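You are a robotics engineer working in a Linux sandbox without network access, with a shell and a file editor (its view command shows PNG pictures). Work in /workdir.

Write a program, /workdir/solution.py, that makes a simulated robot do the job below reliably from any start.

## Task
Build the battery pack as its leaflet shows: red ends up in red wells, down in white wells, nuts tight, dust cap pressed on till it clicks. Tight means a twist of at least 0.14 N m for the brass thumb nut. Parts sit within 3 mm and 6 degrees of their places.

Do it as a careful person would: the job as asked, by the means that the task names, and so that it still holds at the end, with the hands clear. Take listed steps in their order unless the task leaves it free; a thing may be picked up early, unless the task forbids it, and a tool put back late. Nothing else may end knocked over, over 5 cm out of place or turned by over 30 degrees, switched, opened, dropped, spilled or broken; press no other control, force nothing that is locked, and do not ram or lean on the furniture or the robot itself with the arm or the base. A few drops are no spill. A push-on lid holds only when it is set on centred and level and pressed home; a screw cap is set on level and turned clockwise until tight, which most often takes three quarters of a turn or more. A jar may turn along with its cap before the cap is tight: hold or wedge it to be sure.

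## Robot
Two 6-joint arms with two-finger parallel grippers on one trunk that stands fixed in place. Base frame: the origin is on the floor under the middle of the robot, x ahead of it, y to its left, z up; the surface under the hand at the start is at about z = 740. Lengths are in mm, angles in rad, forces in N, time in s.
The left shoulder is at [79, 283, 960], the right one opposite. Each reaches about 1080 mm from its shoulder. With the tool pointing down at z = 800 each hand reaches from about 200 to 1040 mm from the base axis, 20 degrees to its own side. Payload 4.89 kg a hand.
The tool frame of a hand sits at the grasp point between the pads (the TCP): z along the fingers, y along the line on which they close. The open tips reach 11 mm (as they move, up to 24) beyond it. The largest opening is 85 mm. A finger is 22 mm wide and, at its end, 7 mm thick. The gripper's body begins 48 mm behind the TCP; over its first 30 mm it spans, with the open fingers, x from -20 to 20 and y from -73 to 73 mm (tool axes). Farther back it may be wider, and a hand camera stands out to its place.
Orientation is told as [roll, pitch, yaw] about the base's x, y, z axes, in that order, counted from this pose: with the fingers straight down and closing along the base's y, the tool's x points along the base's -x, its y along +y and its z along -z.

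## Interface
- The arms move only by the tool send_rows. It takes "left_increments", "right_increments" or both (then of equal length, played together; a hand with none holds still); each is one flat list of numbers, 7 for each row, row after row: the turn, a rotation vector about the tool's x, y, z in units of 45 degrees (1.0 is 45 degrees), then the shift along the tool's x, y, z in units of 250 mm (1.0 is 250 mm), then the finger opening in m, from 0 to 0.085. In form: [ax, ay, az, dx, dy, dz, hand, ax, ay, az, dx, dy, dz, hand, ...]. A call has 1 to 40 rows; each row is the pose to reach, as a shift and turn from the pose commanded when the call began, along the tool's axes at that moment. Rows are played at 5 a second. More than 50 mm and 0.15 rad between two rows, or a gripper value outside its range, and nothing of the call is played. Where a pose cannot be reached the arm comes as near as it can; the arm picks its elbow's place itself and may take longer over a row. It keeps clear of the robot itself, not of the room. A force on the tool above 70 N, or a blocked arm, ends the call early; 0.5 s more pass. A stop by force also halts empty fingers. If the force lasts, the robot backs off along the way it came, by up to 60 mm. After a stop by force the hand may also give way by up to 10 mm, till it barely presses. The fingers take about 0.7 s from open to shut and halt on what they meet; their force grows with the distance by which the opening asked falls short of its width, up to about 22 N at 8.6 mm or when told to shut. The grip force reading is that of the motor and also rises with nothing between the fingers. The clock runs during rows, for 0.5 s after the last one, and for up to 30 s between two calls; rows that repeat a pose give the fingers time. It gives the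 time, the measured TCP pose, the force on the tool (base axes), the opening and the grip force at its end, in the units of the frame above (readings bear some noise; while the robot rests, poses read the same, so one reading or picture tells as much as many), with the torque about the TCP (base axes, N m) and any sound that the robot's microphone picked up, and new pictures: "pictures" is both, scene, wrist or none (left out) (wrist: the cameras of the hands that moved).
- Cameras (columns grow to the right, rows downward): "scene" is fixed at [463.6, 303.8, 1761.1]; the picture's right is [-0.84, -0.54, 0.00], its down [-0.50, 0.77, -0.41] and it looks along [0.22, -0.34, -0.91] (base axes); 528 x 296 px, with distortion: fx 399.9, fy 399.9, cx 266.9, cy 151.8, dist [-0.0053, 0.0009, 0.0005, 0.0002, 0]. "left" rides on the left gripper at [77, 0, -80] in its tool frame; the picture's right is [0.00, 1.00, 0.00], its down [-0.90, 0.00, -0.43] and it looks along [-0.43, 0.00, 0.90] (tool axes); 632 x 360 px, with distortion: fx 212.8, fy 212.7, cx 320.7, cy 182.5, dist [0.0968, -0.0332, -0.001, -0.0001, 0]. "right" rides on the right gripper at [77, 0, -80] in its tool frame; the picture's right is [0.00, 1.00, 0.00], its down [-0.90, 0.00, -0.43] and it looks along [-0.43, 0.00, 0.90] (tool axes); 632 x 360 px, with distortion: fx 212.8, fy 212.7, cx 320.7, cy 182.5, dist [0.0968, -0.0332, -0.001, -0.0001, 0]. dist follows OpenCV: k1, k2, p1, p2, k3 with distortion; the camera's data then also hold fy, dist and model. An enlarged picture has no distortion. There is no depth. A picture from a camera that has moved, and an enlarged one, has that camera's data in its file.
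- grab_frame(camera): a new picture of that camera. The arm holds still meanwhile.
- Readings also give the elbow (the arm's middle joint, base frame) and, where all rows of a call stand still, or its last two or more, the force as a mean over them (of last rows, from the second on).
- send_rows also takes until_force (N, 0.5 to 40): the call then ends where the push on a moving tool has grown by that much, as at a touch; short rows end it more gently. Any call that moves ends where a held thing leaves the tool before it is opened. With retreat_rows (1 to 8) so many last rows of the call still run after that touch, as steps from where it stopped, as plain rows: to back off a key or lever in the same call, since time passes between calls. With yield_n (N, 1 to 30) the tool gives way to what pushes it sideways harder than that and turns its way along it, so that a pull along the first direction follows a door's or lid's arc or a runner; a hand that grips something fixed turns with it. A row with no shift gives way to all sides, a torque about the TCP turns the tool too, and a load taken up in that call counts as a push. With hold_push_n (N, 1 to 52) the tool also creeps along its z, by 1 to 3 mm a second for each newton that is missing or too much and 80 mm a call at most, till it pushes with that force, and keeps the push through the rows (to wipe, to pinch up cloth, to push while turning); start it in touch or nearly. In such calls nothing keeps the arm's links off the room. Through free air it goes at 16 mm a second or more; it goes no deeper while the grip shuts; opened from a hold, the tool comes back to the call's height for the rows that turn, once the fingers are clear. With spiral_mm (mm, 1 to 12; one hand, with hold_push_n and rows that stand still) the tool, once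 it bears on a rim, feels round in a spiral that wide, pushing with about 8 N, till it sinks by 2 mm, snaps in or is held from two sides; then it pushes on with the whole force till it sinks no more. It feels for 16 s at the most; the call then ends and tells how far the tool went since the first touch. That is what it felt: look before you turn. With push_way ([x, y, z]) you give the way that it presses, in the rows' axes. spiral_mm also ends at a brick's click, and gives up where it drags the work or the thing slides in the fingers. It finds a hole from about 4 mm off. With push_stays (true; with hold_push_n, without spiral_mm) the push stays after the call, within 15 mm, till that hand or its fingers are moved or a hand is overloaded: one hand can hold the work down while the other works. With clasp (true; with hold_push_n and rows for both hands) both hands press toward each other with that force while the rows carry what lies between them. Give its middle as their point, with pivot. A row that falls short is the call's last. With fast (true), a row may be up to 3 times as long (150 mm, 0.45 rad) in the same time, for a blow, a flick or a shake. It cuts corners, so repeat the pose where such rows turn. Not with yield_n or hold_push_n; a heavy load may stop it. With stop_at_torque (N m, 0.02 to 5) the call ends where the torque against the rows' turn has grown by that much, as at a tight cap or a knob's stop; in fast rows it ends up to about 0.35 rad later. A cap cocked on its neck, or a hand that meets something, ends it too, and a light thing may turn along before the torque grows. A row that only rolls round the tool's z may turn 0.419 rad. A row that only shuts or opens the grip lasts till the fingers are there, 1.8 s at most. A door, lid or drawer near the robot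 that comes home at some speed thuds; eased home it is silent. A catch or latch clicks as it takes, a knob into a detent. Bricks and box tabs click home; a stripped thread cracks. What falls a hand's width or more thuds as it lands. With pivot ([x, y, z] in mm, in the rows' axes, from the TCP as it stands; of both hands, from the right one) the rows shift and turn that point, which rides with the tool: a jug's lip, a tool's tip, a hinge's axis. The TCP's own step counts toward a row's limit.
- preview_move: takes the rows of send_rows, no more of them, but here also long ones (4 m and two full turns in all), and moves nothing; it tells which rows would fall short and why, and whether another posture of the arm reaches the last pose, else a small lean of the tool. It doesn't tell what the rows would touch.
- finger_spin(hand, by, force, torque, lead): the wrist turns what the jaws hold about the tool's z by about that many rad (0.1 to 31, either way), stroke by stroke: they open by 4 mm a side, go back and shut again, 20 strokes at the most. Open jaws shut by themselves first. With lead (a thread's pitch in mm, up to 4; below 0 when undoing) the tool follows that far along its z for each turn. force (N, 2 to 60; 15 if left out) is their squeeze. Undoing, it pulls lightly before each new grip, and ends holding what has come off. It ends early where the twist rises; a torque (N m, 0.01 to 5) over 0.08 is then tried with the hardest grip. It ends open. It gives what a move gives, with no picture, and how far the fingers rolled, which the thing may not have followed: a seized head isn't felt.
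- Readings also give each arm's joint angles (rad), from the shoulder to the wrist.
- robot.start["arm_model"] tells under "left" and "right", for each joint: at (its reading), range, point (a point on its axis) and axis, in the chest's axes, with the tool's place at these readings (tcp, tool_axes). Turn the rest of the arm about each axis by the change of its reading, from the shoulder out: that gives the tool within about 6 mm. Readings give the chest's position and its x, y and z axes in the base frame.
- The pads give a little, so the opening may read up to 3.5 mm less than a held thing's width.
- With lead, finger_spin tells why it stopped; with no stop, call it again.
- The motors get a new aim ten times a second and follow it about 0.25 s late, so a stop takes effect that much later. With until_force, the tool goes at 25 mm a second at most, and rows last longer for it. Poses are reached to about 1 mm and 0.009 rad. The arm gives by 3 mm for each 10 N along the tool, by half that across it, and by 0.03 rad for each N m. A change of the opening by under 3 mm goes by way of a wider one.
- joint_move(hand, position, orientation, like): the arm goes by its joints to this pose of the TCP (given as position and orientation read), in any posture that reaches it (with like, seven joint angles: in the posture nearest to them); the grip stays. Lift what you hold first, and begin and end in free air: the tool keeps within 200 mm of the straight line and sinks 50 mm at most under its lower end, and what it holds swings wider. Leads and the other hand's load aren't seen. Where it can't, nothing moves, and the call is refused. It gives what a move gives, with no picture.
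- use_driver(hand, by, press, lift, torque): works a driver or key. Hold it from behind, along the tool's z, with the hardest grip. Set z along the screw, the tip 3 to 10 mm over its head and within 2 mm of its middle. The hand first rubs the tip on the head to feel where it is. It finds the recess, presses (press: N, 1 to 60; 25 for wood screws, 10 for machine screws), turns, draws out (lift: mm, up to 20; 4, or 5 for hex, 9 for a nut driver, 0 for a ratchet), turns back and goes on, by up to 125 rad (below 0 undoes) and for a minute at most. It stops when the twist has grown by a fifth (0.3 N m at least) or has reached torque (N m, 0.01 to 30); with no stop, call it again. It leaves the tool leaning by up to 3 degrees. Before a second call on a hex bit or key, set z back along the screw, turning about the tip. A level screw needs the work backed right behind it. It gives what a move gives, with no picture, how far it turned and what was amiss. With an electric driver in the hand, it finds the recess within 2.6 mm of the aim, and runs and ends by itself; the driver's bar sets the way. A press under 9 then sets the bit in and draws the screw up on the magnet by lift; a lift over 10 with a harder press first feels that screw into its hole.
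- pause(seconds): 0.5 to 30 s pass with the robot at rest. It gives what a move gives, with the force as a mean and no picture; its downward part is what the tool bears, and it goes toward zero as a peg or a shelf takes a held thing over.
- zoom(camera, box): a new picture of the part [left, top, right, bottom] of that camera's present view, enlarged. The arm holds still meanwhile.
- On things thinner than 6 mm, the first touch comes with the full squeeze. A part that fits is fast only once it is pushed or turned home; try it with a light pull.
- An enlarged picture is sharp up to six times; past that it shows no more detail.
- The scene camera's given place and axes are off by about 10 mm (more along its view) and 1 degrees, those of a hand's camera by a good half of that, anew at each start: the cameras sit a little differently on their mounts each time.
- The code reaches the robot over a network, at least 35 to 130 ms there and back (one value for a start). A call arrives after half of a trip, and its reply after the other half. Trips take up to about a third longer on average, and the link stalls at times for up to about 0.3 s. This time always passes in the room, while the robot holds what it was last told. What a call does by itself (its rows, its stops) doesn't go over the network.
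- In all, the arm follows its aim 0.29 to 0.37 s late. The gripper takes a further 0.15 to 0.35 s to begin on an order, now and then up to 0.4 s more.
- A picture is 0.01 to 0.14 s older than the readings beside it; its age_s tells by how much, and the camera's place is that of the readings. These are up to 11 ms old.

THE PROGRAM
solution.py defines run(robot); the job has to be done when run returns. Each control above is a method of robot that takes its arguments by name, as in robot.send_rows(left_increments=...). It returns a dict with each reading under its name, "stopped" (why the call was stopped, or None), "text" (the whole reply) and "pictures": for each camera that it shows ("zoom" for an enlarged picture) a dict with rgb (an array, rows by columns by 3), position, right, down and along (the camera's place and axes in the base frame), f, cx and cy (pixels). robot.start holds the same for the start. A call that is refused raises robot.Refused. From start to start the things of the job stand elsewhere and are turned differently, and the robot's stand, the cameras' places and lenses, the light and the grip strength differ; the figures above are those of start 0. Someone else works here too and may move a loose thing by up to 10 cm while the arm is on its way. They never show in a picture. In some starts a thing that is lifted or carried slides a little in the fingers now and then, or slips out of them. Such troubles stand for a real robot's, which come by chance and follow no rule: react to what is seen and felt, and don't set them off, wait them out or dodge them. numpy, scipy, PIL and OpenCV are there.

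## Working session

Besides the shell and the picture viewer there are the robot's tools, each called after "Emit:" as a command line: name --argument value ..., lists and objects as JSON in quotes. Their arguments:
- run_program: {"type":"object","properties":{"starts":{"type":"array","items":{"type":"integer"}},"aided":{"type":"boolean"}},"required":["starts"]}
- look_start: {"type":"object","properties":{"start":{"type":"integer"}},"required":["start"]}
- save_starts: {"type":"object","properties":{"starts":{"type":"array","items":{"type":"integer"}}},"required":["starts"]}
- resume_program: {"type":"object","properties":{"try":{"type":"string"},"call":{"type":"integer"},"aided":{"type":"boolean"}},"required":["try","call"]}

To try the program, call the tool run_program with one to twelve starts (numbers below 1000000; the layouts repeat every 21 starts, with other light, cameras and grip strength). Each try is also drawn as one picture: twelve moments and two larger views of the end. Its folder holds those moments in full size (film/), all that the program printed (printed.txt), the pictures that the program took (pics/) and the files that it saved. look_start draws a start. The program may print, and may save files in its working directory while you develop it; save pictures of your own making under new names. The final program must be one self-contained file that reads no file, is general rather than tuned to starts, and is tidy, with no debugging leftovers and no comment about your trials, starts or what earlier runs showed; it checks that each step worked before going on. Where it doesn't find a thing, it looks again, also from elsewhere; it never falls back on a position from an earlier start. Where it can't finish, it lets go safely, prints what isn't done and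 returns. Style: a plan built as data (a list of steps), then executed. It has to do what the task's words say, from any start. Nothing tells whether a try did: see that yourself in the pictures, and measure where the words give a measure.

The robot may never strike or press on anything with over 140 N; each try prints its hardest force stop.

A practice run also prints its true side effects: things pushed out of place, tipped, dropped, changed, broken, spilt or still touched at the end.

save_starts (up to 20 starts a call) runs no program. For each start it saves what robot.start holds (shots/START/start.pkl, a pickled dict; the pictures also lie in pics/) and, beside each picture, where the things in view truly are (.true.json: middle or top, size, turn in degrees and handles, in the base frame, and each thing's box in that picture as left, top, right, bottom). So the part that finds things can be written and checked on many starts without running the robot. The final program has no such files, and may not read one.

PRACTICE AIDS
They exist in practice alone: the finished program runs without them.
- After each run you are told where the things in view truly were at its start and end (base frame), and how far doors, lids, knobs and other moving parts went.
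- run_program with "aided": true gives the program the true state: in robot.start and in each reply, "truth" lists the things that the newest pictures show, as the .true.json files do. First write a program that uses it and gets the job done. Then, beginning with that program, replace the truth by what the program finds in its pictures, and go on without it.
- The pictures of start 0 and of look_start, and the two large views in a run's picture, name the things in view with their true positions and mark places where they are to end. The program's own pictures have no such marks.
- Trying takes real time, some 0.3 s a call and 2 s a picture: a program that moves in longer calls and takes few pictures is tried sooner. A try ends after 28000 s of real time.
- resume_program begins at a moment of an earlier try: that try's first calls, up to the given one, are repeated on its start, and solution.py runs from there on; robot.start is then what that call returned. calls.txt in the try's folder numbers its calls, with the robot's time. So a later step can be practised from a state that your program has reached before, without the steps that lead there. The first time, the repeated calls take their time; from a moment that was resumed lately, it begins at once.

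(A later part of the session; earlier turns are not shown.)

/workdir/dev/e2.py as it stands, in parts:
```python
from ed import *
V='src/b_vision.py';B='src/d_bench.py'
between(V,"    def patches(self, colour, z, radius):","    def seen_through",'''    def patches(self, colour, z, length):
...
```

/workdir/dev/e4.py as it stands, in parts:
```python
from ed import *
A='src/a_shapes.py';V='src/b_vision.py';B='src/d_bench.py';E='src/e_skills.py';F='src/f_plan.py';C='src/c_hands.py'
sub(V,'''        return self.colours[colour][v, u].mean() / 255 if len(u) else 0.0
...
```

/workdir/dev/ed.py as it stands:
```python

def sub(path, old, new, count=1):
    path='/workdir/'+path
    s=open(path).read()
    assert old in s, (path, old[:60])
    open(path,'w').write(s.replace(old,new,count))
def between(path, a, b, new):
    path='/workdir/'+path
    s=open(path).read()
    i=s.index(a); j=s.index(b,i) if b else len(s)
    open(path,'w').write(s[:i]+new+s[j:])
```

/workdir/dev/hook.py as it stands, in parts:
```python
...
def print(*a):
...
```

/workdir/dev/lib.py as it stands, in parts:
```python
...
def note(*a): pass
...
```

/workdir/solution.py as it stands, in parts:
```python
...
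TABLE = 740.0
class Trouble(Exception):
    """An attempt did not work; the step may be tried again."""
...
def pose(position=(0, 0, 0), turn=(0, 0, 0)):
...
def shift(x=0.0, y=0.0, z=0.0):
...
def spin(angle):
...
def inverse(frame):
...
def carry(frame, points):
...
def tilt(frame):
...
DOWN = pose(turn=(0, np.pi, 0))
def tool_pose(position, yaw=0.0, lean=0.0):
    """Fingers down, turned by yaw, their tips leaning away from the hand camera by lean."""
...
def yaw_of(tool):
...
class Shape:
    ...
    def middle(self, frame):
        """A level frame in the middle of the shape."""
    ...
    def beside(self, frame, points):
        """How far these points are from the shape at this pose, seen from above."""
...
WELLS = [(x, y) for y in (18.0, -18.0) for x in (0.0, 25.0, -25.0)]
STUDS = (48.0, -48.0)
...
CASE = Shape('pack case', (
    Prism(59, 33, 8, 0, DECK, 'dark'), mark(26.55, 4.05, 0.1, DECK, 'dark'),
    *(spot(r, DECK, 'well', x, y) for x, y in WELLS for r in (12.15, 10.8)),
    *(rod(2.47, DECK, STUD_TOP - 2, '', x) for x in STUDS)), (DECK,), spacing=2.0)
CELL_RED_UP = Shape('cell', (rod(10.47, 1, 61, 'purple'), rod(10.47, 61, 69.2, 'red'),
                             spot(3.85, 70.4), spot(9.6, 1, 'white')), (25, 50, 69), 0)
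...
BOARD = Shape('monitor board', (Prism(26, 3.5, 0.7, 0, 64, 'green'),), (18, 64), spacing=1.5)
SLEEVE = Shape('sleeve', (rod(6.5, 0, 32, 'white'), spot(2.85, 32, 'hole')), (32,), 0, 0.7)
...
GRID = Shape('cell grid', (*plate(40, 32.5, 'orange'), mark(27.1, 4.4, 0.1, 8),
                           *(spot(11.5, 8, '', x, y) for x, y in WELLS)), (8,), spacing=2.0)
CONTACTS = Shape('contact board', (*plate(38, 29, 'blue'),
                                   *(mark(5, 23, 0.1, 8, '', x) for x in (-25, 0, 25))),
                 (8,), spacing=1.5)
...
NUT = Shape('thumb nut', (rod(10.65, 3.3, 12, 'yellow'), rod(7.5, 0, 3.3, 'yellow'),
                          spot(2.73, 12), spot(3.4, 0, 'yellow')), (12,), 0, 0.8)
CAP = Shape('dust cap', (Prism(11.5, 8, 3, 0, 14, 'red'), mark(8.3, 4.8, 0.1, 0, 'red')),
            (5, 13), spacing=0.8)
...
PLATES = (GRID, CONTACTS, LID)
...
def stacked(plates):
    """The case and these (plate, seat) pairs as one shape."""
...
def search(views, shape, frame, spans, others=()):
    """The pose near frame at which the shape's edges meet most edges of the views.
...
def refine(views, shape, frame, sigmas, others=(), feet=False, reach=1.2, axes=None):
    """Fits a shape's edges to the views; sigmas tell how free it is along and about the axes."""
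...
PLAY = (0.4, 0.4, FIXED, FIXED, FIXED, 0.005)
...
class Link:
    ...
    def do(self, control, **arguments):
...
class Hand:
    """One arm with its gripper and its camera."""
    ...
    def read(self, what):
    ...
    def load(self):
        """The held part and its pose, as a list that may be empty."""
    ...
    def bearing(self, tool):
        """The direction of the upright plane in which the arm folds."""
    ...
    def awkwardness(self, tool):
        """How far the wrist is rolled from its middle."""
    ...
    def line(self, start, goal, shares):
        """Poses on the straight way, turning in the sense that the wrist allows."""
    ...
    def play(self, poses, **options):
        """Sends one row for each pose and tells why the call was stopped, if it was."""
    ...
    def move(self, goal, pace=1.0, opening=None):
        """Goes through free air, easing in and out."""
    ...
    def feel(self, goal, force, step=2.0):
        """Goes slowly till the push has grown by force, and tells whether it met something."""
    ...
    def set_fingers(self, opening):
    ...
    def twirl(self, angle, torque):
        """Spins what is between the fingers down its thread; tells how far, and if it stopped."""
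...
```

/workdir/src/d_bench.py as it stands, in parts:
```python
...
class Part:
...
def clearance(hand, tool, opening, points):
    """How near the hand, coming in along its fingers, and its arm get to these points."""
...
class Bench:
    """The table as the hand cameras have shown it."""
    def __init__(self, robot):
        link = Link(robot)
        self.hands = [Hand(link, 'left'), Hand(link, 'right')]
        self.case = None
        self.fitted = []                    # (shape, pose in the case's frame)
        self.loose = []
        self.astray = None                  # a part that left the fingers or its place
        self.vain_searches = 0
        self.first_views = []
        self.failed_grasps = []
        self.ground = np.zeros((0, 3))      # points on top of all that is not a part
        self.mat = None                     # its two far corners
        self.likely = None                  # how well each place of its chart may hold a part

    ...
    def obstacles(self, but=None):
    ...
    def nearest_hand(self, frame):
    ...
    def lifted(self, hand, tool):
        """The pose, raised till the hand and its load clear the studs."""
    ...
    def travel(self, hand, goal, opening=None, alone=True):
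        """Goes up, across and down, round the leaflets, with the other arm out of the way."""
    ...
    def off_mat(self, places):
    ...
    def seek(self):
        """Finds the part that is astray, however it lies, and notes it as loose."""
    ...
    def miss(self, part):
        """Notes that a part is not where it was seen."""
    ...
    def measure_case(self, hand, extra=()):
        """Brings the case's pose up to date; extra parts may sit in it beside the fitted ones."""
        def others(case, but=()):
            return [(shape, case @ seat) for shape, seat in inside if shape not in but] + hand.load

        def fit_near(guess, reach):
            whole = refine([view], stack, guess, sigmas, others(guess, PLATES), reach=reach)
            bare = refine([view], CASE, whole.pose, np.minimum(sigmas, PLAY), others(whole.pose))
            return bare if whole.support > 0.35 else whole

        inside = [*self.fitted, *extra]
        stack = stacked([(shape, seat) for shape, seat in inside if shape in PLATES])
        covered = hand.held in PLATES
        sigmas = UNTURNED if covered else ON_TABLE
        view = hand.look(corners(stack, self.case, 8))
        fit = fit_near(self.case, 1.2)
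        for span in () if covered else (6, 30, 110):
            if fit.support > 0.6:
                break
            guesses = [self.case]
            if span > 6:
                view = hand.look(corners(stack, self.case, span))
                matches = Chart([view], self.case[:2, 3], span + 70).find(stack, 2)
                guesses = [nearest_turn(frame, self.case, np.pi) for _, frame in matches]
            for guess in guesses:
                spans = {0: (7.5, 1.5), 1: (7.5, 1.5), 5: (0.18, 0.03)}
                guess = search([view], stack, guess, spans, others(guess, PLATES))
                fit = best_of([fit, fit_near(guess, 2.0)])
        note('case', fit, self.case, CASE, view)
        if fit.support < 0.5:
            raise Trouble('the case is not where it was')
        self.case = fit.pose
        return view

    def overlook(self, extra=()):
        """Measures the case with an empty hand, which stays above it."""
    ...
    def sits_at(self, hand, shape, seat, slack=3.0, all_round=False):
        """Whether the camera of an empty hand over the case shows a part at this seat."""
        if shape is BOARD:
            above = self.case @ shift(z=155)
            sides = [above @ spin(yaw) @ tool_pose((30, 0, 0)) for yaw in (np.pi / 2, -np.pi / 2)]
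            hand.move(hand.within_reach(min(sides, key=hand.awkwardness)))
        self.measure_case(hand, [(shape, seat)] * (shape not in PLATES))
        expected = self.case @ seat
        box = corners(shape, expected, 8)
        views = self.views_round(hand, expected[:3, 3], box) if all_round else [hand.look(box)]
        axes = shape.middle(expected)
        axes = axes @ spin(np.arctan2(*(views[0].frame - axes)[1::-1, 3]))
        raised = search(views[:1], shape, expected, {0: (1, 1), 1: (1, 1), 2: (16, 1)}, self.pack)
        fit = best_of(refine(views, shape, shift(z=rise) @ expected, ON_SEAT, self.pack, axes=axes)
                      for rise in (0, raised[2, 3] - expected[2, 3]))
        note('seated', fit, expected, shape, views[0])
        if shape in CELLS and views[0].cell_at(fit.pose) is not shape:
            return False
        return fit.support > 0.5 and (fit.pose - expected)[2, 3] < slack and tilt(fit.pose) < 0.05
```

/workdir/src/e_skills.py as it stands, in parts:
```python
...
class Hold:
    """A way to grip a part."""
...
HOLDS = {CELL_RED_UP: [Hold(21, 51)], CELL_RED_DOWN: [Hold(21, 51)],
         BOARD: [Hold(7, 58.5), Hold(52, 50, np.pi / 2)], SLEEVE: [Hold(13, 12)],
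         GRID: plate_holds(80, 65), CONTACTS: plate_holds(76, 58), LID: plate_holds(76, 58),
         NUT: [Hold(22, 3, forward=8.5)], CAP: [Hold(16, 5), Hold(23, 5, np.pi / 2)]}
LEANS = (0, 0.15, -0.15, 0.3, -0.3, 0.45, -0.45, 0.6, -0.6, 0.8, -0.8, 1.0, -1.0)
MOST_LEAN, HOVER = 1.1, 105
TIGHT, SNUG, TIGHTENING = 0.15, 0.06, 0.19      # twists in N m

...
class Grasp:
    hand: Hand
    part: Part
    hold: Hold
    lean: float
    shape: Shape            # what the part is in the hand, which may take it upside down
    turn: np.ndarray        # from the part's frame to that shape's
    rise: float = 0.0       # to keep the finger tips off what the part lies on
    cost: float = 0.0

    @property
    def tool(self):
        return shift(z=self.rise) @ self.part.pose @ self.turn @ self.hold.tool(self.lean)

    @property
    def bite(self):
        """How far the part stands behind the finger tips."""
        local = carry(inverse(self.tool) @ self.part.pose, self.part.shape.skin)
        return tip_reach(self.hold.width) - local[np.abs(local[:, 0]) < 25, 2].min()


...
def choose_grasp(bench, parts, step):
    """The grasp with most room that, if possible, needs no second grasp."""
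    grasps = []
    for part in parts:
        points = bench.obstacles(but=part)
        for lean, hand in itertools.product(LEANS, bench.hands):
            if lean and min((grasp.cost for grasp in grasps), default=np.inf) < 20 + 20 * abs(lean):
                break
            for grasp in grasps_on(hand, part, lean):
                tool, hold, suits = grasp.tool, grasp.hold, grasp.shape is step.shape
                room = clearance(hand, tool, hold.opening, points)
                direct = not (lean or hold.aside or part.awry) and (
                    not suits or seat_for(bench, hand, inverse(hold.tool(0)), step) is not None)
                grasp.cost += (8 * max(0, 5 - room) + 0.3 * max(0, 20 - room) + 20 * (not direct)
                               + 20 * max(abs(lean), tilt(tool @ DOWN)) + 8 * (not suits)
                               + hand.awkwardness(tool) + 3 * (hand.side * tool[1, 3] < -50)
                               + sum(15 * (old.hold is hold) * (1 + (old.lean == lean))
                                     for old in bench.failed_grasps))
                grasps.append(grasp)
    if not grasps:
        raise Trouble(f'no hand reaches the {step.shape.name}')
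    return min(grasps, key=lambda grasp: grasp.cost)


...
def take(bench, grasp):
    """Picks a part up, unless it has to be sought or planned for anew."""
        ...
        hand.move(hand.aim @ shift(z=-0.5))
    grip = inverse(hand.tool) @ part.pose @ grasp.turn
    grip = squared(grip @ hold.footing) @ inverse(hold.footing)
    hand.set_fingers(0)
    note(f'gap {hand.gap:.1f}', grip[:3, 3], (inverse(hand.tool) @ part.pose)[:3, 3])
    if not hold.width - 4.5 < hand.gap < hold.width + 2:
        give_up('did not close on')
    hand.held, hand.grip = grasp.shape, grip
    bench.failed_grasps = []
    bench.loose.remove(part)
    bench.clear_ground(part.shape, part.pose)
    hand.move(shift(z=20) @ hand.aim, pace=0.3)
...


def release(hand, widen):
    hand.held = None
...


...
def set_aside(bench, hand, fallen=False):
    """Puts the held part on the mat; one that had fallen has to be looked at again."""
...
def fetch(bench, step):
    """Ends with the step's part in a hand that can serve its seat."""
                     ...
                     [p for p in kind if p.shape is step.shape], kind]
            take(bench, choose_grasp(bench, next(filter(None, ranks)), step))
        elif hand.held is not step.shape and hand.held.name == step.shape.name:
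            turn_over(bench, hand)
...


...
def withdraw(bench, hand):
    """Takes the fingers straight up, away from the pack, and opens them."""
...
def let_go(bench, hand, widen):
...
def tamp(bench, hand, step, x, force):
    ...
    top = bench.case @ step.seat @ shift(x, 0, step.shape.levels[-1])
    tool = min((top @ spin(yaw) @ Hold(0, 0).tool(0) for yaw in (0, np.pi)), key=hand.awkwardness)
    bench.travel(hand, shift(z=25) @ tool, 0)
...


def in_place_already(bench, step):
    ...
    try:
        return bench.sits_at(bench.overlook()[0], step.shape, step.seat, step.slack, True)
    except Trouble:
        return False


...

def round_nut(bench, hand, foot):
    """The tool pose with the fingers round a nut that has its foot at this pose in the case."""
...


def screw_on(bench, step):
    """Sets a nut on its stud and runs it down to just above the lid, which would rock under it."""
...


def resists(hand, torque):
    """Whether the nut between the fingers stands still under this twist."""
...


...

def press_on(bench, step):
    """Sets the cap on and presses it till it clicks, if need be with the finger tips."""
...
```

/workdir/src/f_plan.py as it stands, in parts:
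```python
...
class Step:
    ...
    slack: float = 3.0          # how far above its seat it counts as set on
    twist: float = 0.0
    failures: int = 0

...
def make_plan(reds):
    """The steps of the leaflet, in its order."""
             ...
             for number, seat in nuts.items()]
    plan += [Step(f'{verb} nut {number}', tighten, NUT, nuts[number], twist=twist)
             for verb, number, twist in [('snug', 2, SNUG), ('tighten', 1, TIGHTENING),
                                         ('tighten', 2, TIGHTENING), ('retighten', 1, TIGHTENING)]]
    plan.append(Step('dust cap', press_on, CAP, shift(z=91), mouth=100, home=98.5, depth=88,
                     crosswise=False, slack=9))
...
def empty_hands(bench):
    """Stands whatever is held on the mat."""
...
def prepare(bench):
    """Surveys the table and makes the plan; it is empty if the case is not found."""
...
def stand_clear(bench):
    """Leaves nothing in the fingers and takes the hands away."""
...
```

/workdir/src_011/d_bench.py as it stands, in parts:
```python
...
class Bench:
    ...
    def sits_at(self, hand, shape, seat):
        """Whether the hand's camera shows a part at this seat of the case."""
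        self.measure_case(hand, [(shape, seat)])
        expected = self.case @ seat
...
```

```bash
cd /workdir/dev; cat > e1.py <<'E'
from ed import *
# case check
between('src/d_bench.py','''        def others(case, but=()):''','''        covered = hand.held''','''        def others(case, parts):
            return [(shape, case @ seat) for shape, seat in parts] + hand.load

        def fit_near(guess, reach):
            whole = refine([view], stack, guess, sigmas, others(guess, rest), reach=reach)
            bare = refine([view], CASE, whole.pose, np.minimum(sigmas, PLAY),
                          others(whole.pose, rest + plates))
            return bare if whole.support > 0.35 else whole

        plates = [(shape, seat) for shape, seat in self.fitted if shape in PLATES]
        rest = [(shape, seat) for shape, seat in self.fitted if shape not in PLATES] + [*extra]
        stack = stacked(plates)
''')
sub('src/d_bench.py','guess = search([view], stack, guess, spans, others(guess, PLATES))','guess = search([view], stack, guess, spans, others(guess, rest))')
sub('src/d_bench.py','self.measure_case(hand, [(shape, seat)] * (shape not in PLATES))','self.measure_case(hand, [(shape, seat)])')
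sub('src/e_skills.py','''        return bench.sits_at(bench.overlook()[0], step.shape, step.seat, step.slack, True)
''','''        hand, _ = bench.overlook([(step.shape, step.seat)])
        return bench.sits_at(hand, step.shape, step.seat, step.slack, True)
''')
# drawing out
sub('src/d_bench.py','''        self.failed_grasps = []
''','''        self.failed_grasps = []             # since the last good grasp
        self.drags = 0                      # likewise
''')
sub('src/e_skills.py','''    cost: float = 0.0

    @property
    def tool''','''    room: float = 0.0       # between the hand and what stands about
    cost: float = 0.0

    @property
    def tool''')
sub('src/e_skills.py','''                room = clearance(hand, tool, hold.opening, points)
                direct''','''                room = grasp.room = clearance(hand, tool, hold.opening, points)
                direct''')
sub('src/e_skills.py','''    bench.failed_grasps = []
''','''    bench.failed_grasps, bench.drags = [], 0
''')
sub('src/e_skills.py','''LEANS = (0, 0.15''','''SHUT = Hold(0, 0)
LEANS = (0, 0.15''')
sub('src/e_skills.py','Hold(0, 0).tool(0)','SHUT.tool(0)')
sub('src/e_skills.py','''def release(hand, widen):''','''def cornered(bench, grasp):
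    """Whether a part on the table should be slid into the open before it is gripped."""
    part = grasp.part
    heights = carry(part.pose, part.shape.skin)[:, 2] - TABLE
    lying = heights.min() < 4 and (part.awry or heights.max() < 20)
    cramped = part.sought and grasp.room < 1
    return lying and bench.drags < len(bench.failed_grasps) // 2 + cramped


def ways_out(bench, part, points):
    """Level shifts that give a part room and lead past these points, as (cost, shift)."""
    points = points[part.shape.beside(part.pose, points) < 130]
    lengths, ways = np.arange(10, 100, 10), []
    for angle in np.arange(24) * np.pi / 12:
        shifts = np.outer(lengths, (np.cos(angle), np.sin(angle), 0))
        rooms = part.shape.beside(part.pose, points - shifts[:, None]).min(1, initial=25)
        brushing = np.maximum.accumulate((2 - rooms).clip(0))
        beyond = bench.off_mat(part.pose[:2, 3] + shifts[:, :2] + 6 * shifts[0, :2])
        ways += list(zip(2 * brushing - rooms + 0.1 * lengths + beyond, shifts))[1:]
    return sorted(ways, key=lambda way: way[0])


def drag_out(bench, part):
    """Sets the shut finger tips on a part and slides it into the open."""
    bench.drags += 1
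    points, options = bench.obstacles(but=part), []
    top = part.shape.middle(part.pose)
    top[2, 3] = carry(part.pose, part.shape.skin)[:, 2].max()
    sink = shift(z=TABLE + 1 - top[2, 3])
    for (cost, by), hand, yaw, lean in itertools.product(
            ways_out(bench, part, points)[:6], bench.hands, np.arange(24) * np.pi / 12, (0, 0.4)):
        tool = top @ spin(yaw) @ SHUT.tool(lean)
        room = min(clearance(hand, pose(share * by) @ sink @ tool, 0, points) for share in (0, 1))
        cost += 8 * max(0, 8 - room) + 40 * lean + hand.awkwardness(tool)
        options.append((cost, by, hand, tool))
    cost, by, hand, tool = min(options, key=lambda option: option[0])
    note('drag', hand.name, cost, by, tool[:3, 3], yaw_of(tool), tilt(tool @ DOWN))
    if np.isinf(cost):
        return
    bench.travel(hand, shift(z=15) @ tool, 0)
    if hand.feel(sink @ tool, 4) and hand.tool[2, 3] < tool[2, 3] + 3:
        rows = hand.line(hand.aim, pose(by) @ hand.aim, np.linspace(-0.15, 1, 30).clip(0))
        hand.play(rows, hold_push_n=7, push_way=(-tool[2, :3]).tolist())
        part.pose = pose(by) @ part.pose
        note('dragged', hand.tool[:3, 3], hand.read('contact_force'))
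    bench.miss(part)
    hand.move(shift(z=30) @ hand.aim, pace=0.4)


def release(hand, widen):''')
sub('src/e_skills.py','''            take(bench, choose_grasp(bench, next(filter(None, ranks)), step))
''','''            grasp = choose_grasp(bench, next(filter(None, ranks)), step)
            if cornered(bench, grasp):
                drag_out(bench, grasp.part)
            else:
                take(bench, grasp)
''')
# tightening
sub('src/e_skills.py','TIGHT, SNUG, TIGHTENING = 0.15, 0.06, 0.19      # twists in N m','SNUG, TIGHT = 0.06, 0.2         # twists in N m')
sub('src/e_skills.py','''SHUT = Hold(0, 0)
''','''SHUT, ON_NUT = Hold(0, 0), Hold(9.5, NUT.height)        # finger tips on top of a part
''')
between('src/e_skills.py','def round_nut','def screw_on','''def at_nut(bench, hand, foot, hold=HOLDS[NUT][0]):
    """The tool pose for this hold on a nut that has its foot at this pose in the case."""
    place = (bench.case @ foot)[:3, 3]
    return pose(place, (0, 0, hand.bearing(tool_pose(place)))) @ hold.tool(0)


''')
between('src/e_skills.py','def resists','def press_on','''def reach_nut(bench, step, hold, opening):
    """Measures the case and brings the nearer hand to just above this hold on a fitted nut."""
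    hand = bench.nearest_hand(bench.case)
    bench.travel(hand, bench.lifted(hand, at_nut(bench, hand, step.seat)), Hand.OPEN)
    bench.measure_case(hand)
    goal = at_nut(bench, hand, step.seat, hold)
    hand.set_fingers(opening)
    hand.move(shift(z=20) @ goal)
    return hand, goal


def snug(bench, step):
    """Turns a nut on till it bears on the lid."""
    hand, goal = reach_nut(bench, step, HOLDS[NUT][0], 32)
    bears = not hand.feel(goal, 4, 3) and hand.twirl(12, SNUG)[1]
    withdraw(bench, hand)
    if not bears:
        raise Trouble('the nut does not bear on the lid')


def tighten(bench, step):
    """Twists a nut with the finger tips pressed on its top, which also holds the pack still."""
    hand, goal = reach_nut(bench, step, ON_NUT, ON_NUT.width)
    push, tight = min(30 + 3 * step.failures, 42), False
    if hand.feel(shift(z=-5) @ goal, 5) and hand.tool[2, 3] < goal[2, 3] + 2:
        hand.play([hand.aim] * 8, hold_push_n=push)
        note('pressed', hand.tool[2, 3] - goal[2, 3], hand.read('ft_torque'), hand.read('contact_force'))
        rows = [hand.aim @ spin(0.04 * row) for row in range(1, 26)]
        missing = float(np.clip(TIGHT - hand.read('ft_torque')[2], 0.15, 0.27))
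        stopped = hand.play(rows, hold_push_n=push, stop_at_torque=missing)
        tight = 'torque' in (stopped or '') or hand.read('ft_torque')[2] > TIGHT
        note('twisted', stopped, hand.read('ft_torque'), hand.read('contact_force'), hand.gap)
    withdraw(bench, hand)
    if not tight:
        raise Trouble('the nut is not tight yet')


''')
s=open('/workdir/src/e_skills.py').read().replace('round_nut(','at_nut(');open('/workdir/src/e_skills.py','w').write(s)
between('src/f_plan.py',"    plan += [Step(f'{verb} nut","    plan.append(Step('dust cap'",'''    plan += [Step(f'{verb} nut {number}', skill, NUT, nuts[number]) for verb, skill, number in [
        ('snug', snug, 2), ('snug', snug, 1), ('tighten', tighten, 1), ('tighten', tighten, 2),
        ('retighten', tighten, 1)]]
''')
sub('src/f_plan.py','    twist: float = 0.0\n','')
E
python3 e1.py; cat > probe.py <<'E'


def _rel(bench, hand, tag):
    r = hand.link.do('zoom', camera=hand.name, box=[0, 0, 632, 360])
    T = r.get('truth') or []
    case = [t for t in T if t['name'][-3:] == 'ase']
    if not case: return
    nuts = sorted([t for t in T if t['name'][-3:] == 'nut' and t['centre'][2] > 800], key=lambda t: -carry(inverse(bench.case), t['centre'])[0])
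    note('REL', tag, 'case', case[0]['centre'], case[0]['yaw'], 'nuts', [(round((t['yaw'] - case[0]['yaw']) % 360), t['centre'][2]) for t in nuts])
_carry_out2 = carry_out
def carry_out(bench, step):
    ok = _carry_out2(bench, step)
    hand = bench.nearest_hand(bench.case)
    if step.skill in (snug, tighten):
        _rel(bench, hand, step.text)
    if step.shape is CAP and ok:
        for x in STUDS:
            s = Step('', None, NUT, shift(x, 0, 91))
            try:
                hand, goal = reach_nut(bench, s, HOLDS[NUT][0], 32)
            except Trouble:
                continue
            for torque in (0.14, 0.17, 0.2, 0.23):
                hand.move(goal)
                hand.set_fingers(0)
                force = hand.read('finger_force')
                st = hand.play([hand.aim @ spin(0.03 * row) for row in range(1, 11)], stop_at_torque=torque)
                hand.set_fingers(32)
                _rel(bench, hand, f'probe {x} {torque} {bool(st)} F {force}')
                if not st: break
            withdraw(bench, hand)
    return ok
E
cat > boxed.py <<'E'


# ---- development: shove parts into corners and recover them
def _boxed(robot):
    global ways_out
    bench = Bench(robot)
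    plan = prepare(bench)
    rng = np.random.default_rng(int(bench.case[0, 3] * 7))
    kinds = [NUT, CAP, CONTACTS, SLEEVE, CELL_RED_UP, GRID]
    good = ways_out
    def bad(bench, part, points):
        way = (bench.case - part.shape.middle(part.pose))[:3, 3] * (1, 1, 0); way /= np.linalg.norm(way)
        wall = carry(bench.case, CASE.skin)
        n = next(n for n in range(200) if part.shape.beside(part.pose, wall - n * way).min() < 1)
        return [(0, way * n)]
    for shape in [BOARD] + [kinds[k] for k in rng.permutation(len(kinds))[:2]]:
        step = next(s for s in plan if s.shape is shape)
        note('==', shape.name)
        try:
            hand, seat = fetch(bench, step)
            points = bench.obstacles()
            spots = [bench.case @ shift(x, y * (33 + max(shape.radius, shape.height / 2) + 22)) for x in (-30, 0, 30) for y in (1, -1)]
            place = max(spots, key=lambda f: np.linalg.norm(points[:, :2] - f[:2, 3], axis=1).min())
            lean = 0.8 if shape.height > 30 else 0
            best = None
            for yaw in np.arange(12) * np.pi / 6:
                frame = pose(place[:3, 3] + (0, 0, shape.height / 2 * np.cos(lean) + 12), (0, 0, yaw)) @ pose(turn=(lean, 0, 0)) @ shift(z=-shape.height / 2)
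                tool = frame @ inverse(hand.grip)
                score = clearance(hand, tool, 85, points) - 3 * hand.awkwardness(tool)
                if best is None or score > best[0]: best = score, tool
            bench.travel(hand, best[1])
            note('INJECT', shape.name, place[:2, 3], best[0])
            let_go(bench, hand, 30)
            hand.move(hand.aim @ shift(z=-70))
            bench.seek()
            ways_out = bad
            drag_out(bench, bench.loose[0])
            bench.overlook()
        except Trouble as trouble:
            print('setup:', trouble)
            if isinstance(trouble, Dropped):
                bench.astray = Part(trouble.shape, trouble.frame)
        ways_out, bench.drags = good, 0
        spare = [p for p in bench.loose if p.shape.name == shape.name and not p.sought]
        bench.loose = [p for p in bench.loose if p not in spare]
        things = bench.things
        bench.things = lambda but=None: things(but) + [(p.shape, p.pose) for p in spare]
        for attempt in range(4):
            try:
                empty_hands(bench)
                hand, seat = fetch(bench, step)
                note('RECOVERED')
                set_aside(bench, hand)
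                break
            except Trouble as trouble:
                print(shape.name, trouble)
                if isinstance(trouble, Dropped):
                    bench.astray = Part(trouble.shape, trouble.frame)
                if 'nowhere' in str(trouble):
                    break
        del bench.things
        bench.loose += spare
        bench.astray = None
    stand_clear(bench)
_run = _boxed
E
cd ..; python3 mk.py; awk 'length>100' solution.py; python3 mk.py hook tell boxed; cd dev; cat > t1.py <<'E'
from lib import *
import types
S=pickle.load(open('/workdir/shots/0/start.pkl','rb'))
robot=types.SimpleNamespace(start=S)
B=Bench(robot); B.case=pose((766,113,740),(0,0,np.radians(170))); B.mat=(np.array([320,-450.]),np.array([1050,450.]))
B.fitted=[(CELL_RED_UP,shift(x,y,5)) for x,y in WELLS]
def fill(f,hx,hy,z): return carry(f,[(x,y,z) for x in np.arange(-hx,hx+1,4) for y in np.arange(-hy,hy+1,4)])
B.ground=np.vstack([fill(pose((745,280,740),(0,0,1.4)),75,48,20),fill(pose((852,160,740),(0,0,1.57)),45,15,30)])
p=Part(BOARD,B.case@pose((-50,-61,3.5))@pose(turn=(0,np.pi/2,0))@spin(np.pi/2),True,True); B.loose=[p]
print(carry(p.pose,BOARD.skin).min(0),carry(p.pose,BOARD.skin).max(0))
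step=[s for s in make_plan([1]*6) if s.shape is BOARD][0]
g=choose_grasp(B,[p],step); print(g.room,g.cost,cornered(B,g))
print([(round(c,1),b.round()) for c,b in ways_out(B,p,B.obstacles(but=p))[:6]])
import lib
lib.note=print
B.travel=lambda *a: 1/0
t=time.time()
try: drag_out(B,p)
except ZeroDivisionError: print(time.time()-t)
E
OMP_NUM_THREADS=1 python3 t1.py
```

```text
2187 lines
2382 lines
[758.29037768 138.78586247 740.        ] [830.34777911 201.109349   747.        ]
-2.851100765954129 178.7155505564778 True
[(np.float64(10.4), array([-20.,   0.,   0.])), (np.float64(14.6), array([-19.,   5.,   0.])), (np.float64(16.6), array([-30.,   0.,   0.])), (np.float64(18.3), array([-29.,   8.,   0.])), (np.float64(19.5), array([14., 14.,  0.])), (np.float64(21.2), array([45., 78.,  0.]))]
drag left 16.018241478124608 [-19.31851653   5.1763809    0.        ] [794.31907839 169.94760574 771.24272721] 1.3089969389957472 0.0
0.5956170558929443
```

```bash
cd /workdir/dev; python3 - <<'E'
from ed import *
sub('src/e_skills.py','2 * brushing - rooms + 0.1 * lengths + beyond','brushing - rooms + 0.07 * lengths + beyond')
E
cat > mode.py <<'E'


def _plain(robot):
    bench = Bench(robot)
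    plan = prepare(bench)
    if not globals().get('FULL'): plan = [s for s in plan if s.shape is NUT]
    print('undone', [s.text for s in itertools.dropwhile(lambda step: carry_out(bench, step), plan)])
    stand_clear(bench)
def _run(robot):
    x = [t for t in robot.start['truth'] if t['name'][-3:] == 'ase'][0]['centre'][0]
    (_plain if round(x) in (581, 785, 790) else _boxed)(robot)
ATTEMPTS = 4
E
cd ..; python3 mk.py hook tell probe boxed mode
```

```text
2426 lines
```

Emit:
run_program --starts '[35,36,37,32,39]' --aided true

```text
start 35: the program ran to its end; ended at 636 s after 199 calls; force stops 0; side effects: none; picture: runs/027_start35/film.png
truly, at the start (base frame, mm): pack case middle [581.0, 128.0, 793.0], turned 71.0 degrees; purple cell middle [799.0, -94.0, 775.0], turned 59.0 degrees; purple cell middle [692.0, 200.0, 780.0], turned -40.0 degrees; purple cell middle [677.0, 93.0, 775.0], turned -11.0 degrees; purple cell middle [744.0, 252.0, 780.0], turned 60.0 degrees; purple cell middle [721.0, 74.0, 775.0], turned -22.0 degrees; purple cell middle [777.0, -40.0, 775.0], turned 159.0 degrees; green monitor board middle [825.0, 256.0, 777.0], turned -59.0 degrees; white sleeve middle [634.0, 259.0, 756.0], turned 55.0 degrees; white sleeve middle [812.0, 52.0, 756.0], turned -180.0 degrees; orange cell grid middle [560.0, -32.0, 744.0], turned -120.0 degrees; blue contact board middle [791.0, -363.0, 744.0], turned 100.0 degrees; grey pack lid middle [845.0, -209.0, 748.0], turned -105.0 degrees; brass thumb nut middle [895.0, -74.0, 746.0], turned 24.0 degrees; brass thumb nut middle [768.0, -255.0, 746.0], turned 144.0 degrees; red dust cap middle [707.0, -48.0, 747.0], turned 146.0 degrees
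truly, at the end (base frame, mm): pack case middle [603.0, 200.0, 793.0], turned -110.0 degrees; purple cell middle [799.0, -94.0, 775.0], turned 59.0 degrees; purple cell middle [692.0, 200.0, 780.0], turned -40.0 degrees; purple cell middle [677.0, 93.0, 775.0], turned -11.0 degrees; purple cell middle [744.0, 252.0, 780.0], turned 60.0 degrees; purple cell middle [721.0, 74.0, 775.0], turned -22.0 degrees; purple cell middle [777.0, -40.0, 775.0], turned 159.0 degrees; green monitor board middle [825.0, 256.0, 777.0], turned -59.0 degrees; white sleeve middle [636.0, 260.0, 756.0], turned 63.0 degrees; white sleeve middle [812.0, 52.0, 756.0], turned -180.0 degrees; orange cell grid middle [560.0, -32.0, 744.0], turned -120.0 degrees; blue contact board middle [791.0, -363.0, 744.0], turned 100.0 degrees; grey pack lid middle [845.0, -209.0, 748.0], turned -105.0 degrees; brass thumb nut middle [586.0, 155.0, 837.0], turned -146.0 degrees; brass thumb nut middle [619.0, 245.0, 837.0], turned 78.0 degrees; red dust cap middle [707.0, -48.0, 747.0], turned 146.0 degrees
undone []

start 36: the program ran to its end; ended at 697 s after 219 calls; force stops 0; side effects: none; picture: runs/027_start36/film.png
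truly, at the start (base frame, mm): pack case middle [790.0, 43.0, 793.0], turned 177.0 degrees; purple cell middle [681.0, 209.0, 775.0], turned 78.0 degrees; purple cell middle [728.0, 324.0, 780.0], turned -33.0 degrees; purple cell middle [886.0, 384.0, 775.0], turned 26.0 degrees; purple cell middle [774.0, 382.0, 780.0], turned 67.0 degrees; purple cell middle [897.0, 25.0, 775.0], turned 121.0 degrees; purple cell middle [949.0, 322.0, 775.0], turned 172.0 degrees; green monitor board middle [864.0, 285.0, 777.0], turned -109.0 degrees; white sleeve middle [944.0, 51.0, 756.0], turned -178.0 degrees; white sleeve middle [921.0, 220.0, 764.0], turned 0.0 degrees; orange cell grid middle [777.0, 160.0, 744.0], turned 157.0 degrees; blue contact board middle [763.0, -99.0, 744.0], turned 107.0 degrees; grey pack lid middle [886.0, -96.0, 748.0], turned -107.0 degrees; brass thumb nut middle [592.0, 40.0, 746.0], turned 104.0 degrees; brass thumb nut middle [714.0, -209.0, 746.0], turned -59.0 degrees; red dust cap middle [1008.0, -177.0, 747.0], turned 113.0 degrees
truly, at the end (base frame, mm): pack case middle [849.0, -35.0, 793.0], turned -9.0 degrees; purple cell middle [681.0, 209.0, 775.0], turned 78.0 degrees; purple cell middle [728.0, 324.0, 780.0], turned -33.0 degrees; purple cell middle [886.0, 384.0, 775.0], turned 26.0 degrees; purple cell middle [774.0, 382.0, 780.0], turned 67.0 degrees; purple cell middle [913.0, 13.0, 775.0], turned 152.0 degrees; purple cell middle [949.0, 322.0, 775.0], turned 172.0 degrees; green monitor board middle [864.0, 285.0, 777.0], turned -109.0 degrees; white sleeve middle [944.0, 51.0, 756.0], turned -178.0 degrees; white sleeve middle [921.0, 220.0, 764.0], turned 0.0 degrees; orange cell grid middle [777.0, 160.0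, 744.0], turned 157.0 degrees; blue contact board middle [763.0, -99.0, 744.0], turned 107.0 degrees; grey pack lid middle [883.0, -127.0, 748.0], turned -118.0 degrees; brass thumb nut middle [897.0, -42.0, 837.0], turned 32.0 degrees; brass thumb nut middle [802.0, -27.0, 837.0], turned -158.0 degrees; red dust cap middle [1008.0, -177.0, 747.0], turned 113.0 degrees
tighten nut 2: the right hand was stopped: stopped in row 5 (right hand): the held thing left the tool; the commanded pose is now the measured one
tighten nut 2: the right hand was stopped: stopped in row 5 (right hand): the held thing left the tool; the commanded pose is now the measured one
tighten nut 2: the nut is not tight yet
tighten nut 2: the nut is not tight yet
undone ['tighten nut 2', 'retighten nut 1']

start 37: the program ran to its end; ended at 1167 s after 510 calls; force stops 0; side effects: none; picture: runs/027_start37/film.png
truly, at the start (base frame, mm): pack case middle [766.0, 113.0, 793.0], turned 170.0 degrees; purple cell middle [856.0, 272.0, 775.0], turned -152.0 degrees; purple cell middle [728.0, 280.0, 780.0], turned -46.0 degrees; purple cell middle [733.0, 25.0, 775.0], turned 91.0 degrees; purple cell middle [785.0, 326.0, 780.0], turned 54.0 degrees; purple cell middle [813.0, 7.0, 775.0], turned -176.0 degrees; purple cell middle [625.0, -87.0, 775.0], turned -93.0 degrees; green monitor board middle [928.0, 290.0, 777.0], turned -75.0 degrees; white sleeve middle [675.0, 369.0, 756.0], turned 63.0 degrees; white sleeve middle [623.0, -49.0, 756.0], turned -29.0 degrees; orange cell grid middle [591.0, 83.0, 744.0], turned -92.0 degrees; blue contact board middle [811.0, -123.0, 744.0], turned 104.0 degrees; grey pack lid middle [898.0, -115.0, 748.0], turned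 -90.0 degrees; brass thumb nut middle [684.0, -295.0, 746.0], turned -139.0 degrees; brass thumb nut middle [676.0, -121.0, 746.0], turned -150.0 degrees; red dust cap middle [691.0, -68.0, 747.0], turned -40.0 degrees
truly, at the end (base frame, mm): pack case middle [766.0, 113.0, 793.0], turned 170.0 degrees; purple cell middle [856.0, 272.0, 775.0], turned -152.0 degrees; purple cell middle [728.0, 280.0, 780.0], turned -46.0 degrees; purple cell middle [694.0, 45.0, 751.0], turned 63.0 degrees; purple cell middle [785.0, 326.0, 780.0], turned 54.0 degrees; purple cell middle [844.0, 41.0, 751.0], turned 143.0 degrees; purple cell middle [625.0, -87.0, 775.0], turned -93.0 degrees; green monitor board middle [526.0, -55.0, 772.0], turned 150.0 degrees; white sleeve middle [675.0, 369.0, 756.0], turned 63.0 degrees; white sleeve middle [623.0, -49.0, 756.0], turned -29.0 degrees; orange cell grid middle [591.0, 83.0, 744.0], turned -92.0 degrees; blue contact board middle [551.0, -204.0, 744.0], turned -180.0 degrees; grey pack lid middle [898.0, -115.0, 748.0], turned -90.0 degrees; brass thumb nut middle [684.0, -295.0, 746.0], turned -139.0 degrees; brass thumb nut middle [676.0, -121.0, 746.0], turned -150.0 degrees; red dust cap middle [476.0, 72.0, 747.0], turned -150.0 degrees
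monitor board the monitor board slipped out of the fingers

start 32: the program ran to its end; ended at 1040 s after 436 calls; force stops 0; side effects: none; picture: runs/027_start32/film.png
truly, at the start (base frame, mm): pack case middle [681.0, -181.0, 793.0], turned 3.0 degrees; purple cell middle [869.0, 300.0, 775.0], turned 18.0 degrees; purple cell middle [571.0, 169.0, 780.0], turned -64.0 degrees; purple cell middle [525.0, 15.0, 775.0], turned 116.0 degrees; purple cell middle [639.0, 196.0, 780.0], turned 36.0 degrees; purple cell middle [821.0, -85.0, 775.0], turned -5.0 degrees; purple cell middle [656.0, 35.0, 775.0], turned 120.0 degrees; green monitor board middle [715.0, 176.0, 777.0], turned -91.0 degrees; white sleeve middle [781.0, -67.0, 756.0], turned -76.0 degrees; white sleeve middle [741.0, 107.0, 756.0], turned -132.0 degrees; orange cell grid middle [717.0, -329.0, 744.0], turned 176.0 degrees; blue contact board middle [615.0, -81.0, 744.0], turned 159.0 degrees; grey pack lid middle [830.0, -173.0, 748.0], turned 93.0 degrees; brass thumb nut middle [519.0, -267.0, 746.0], turned 146.0 degrees; brass thumb nut middle [907.0, -359.0, 746.0], turned -51.0 degrees; red dust cap middle [746.0, -251.0, 747.0], turned 21.0 degrees
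truly, at the end (base frame, mm): pack case middle [681.0, -181.0, 793.0], turned 3.0 degrees; purple cell middle [869.0, 300.0, 775.0], turned 18.0 degrees; purple cell middle [571.0, 169.0, 780.0], turned -64.0 degrees; purple cell middle [525.0, 15.0, 775.0], turned 116.0 degrees; purple cell middle [639.0, 196.0, 780.0], turned 36.0 degrees; purple cell middle [821.0, -85.0, 775.0], turned -5.0 degrees; purple cell middle [656.0, 35.0, 775.0], turned 120.0 degrees; green monitor board middle [454.0, -53.0, 772.0], turned 30.0 degrees; white sleeve middle [781.0, -67.0, 756.0], turned -76.0 degrees; white sleeve middle [603.0, -27.0, 756.0], turned -123.0 degrees; orange cell grid middle [717.0, -329.0, 744.0], turned 176.0 degrees; blue contact board middle [404.0, 74.0, 744.0], turned -150.0 degrees; grey pack lid middle [830.0, -173.0, 748.0], turned 93.0 degrees; brass thumb nut middle [519.0, -267.0, 746.0], turned 146.0 degrees; brass thumb nut middle [907.0, -359.0, 746.0], turned -51.0 degrees; red dust cap middle [746.0, -251.0, 747.0], turned 21.0 degrees

start 39: the program ran to its end; ended at 1348 s after 565 calls; force stops 0; side effects: none; picture: runs/027_start39/film.png
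truly, at the start (base frame, mm): pack case middle [583.0, 93.0, 793.0], turned -166.0 degrees; purple cell middle [422.0, 389.0, 775.0], turned -8.0 degrees; purple cell middle [615.0, 290.0, 780.0], turned -34.0 degrees; purple cell middle [784.0, 82.0, 775.0], turned 27.0 degrees; purple cell middle [661.0, 347.0, 780.0], turned 66.0 degrees; purple cell middle [495.0, 183.0, 775.0], turned 38.0 degrees; purple cell middle [525.0, -8.0, 775.0], turned -179.0 degrees; green monitor board middle [752.0, 327.0, 777.0], turned -80.0 degrees; white sleeve middle [559.0, 294.0, 756.0], turned 142.0 degrees; white sleeve middle [847.0, 327.0, 756.0], turned -173.0 degrees; orange cell grid middle [453.0, 15.0, 744.0], turned -84.0 degrees; blue contact board middle [889.0, -211.0, 744.0], turned -163.0 degrees; grey pack lid middle [789.0, -27.0, 748.0], turned 100.0 degrees; brass thumb nut middle [705.0, 114.0, 746.0], turned 126.0 degrees; brass thumb nut middle [700.0, -68.0, 746.0], turned 164.0 degrees; red dust cap middle [589.0, -32.0, 747.0], turned -15.0 degrees
truly, at the end (base frame, mm): pack case middle [583.0, 93.0, 793.0], turned -166.0 degrees; purple cell middle [422.0, 389.0, 775.0], turned -8.0 degrees; purple cell middle [615.0, 290.0, 780.0], turned -34.0 degrees; purple cell middle [784.0, 82.0, 775.0], turned 27.0 degrees; purple cell middle [661.0, 347.0, 780.0], turned 66.0 degrees; purple cell middle [495.0, 182.0, 775.0], turned 35.0 degrees; purple cell middle [525.0, -8.0, 775.0], turned -179.0 degrees; green monitor board middle [588.0, -156.0, 743.0], turned -150.0 degrees; white sleeve middle [559.0, 294.0, 756.0], turned 142.0 degrees; white sleeve middle [847.0, 327.0, 756.0], turned -173.0 degrees; orange cell grid middle [453.0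, 15.0, 744.0], turned -84.0 degrees; blue contact board middle [695.0, -202.0, 744.0], turned 1.0 degrees; grey pack lid middle [789.0, -27.0, 748.0], turned 100.0 degrees; brass thumb nut middle [705.0, 114.0, 746.0], turned 126.0 degrees; brass thumb nut middle [700.0, -68.0, 746.0], turned 164.0 degrees; red dust cap middle [645.0, -3.0, 747.0], turned -30.0 degrees
contact board the contact board slipped out of the fingers
contact board the contact board slipped out of the fingers
```

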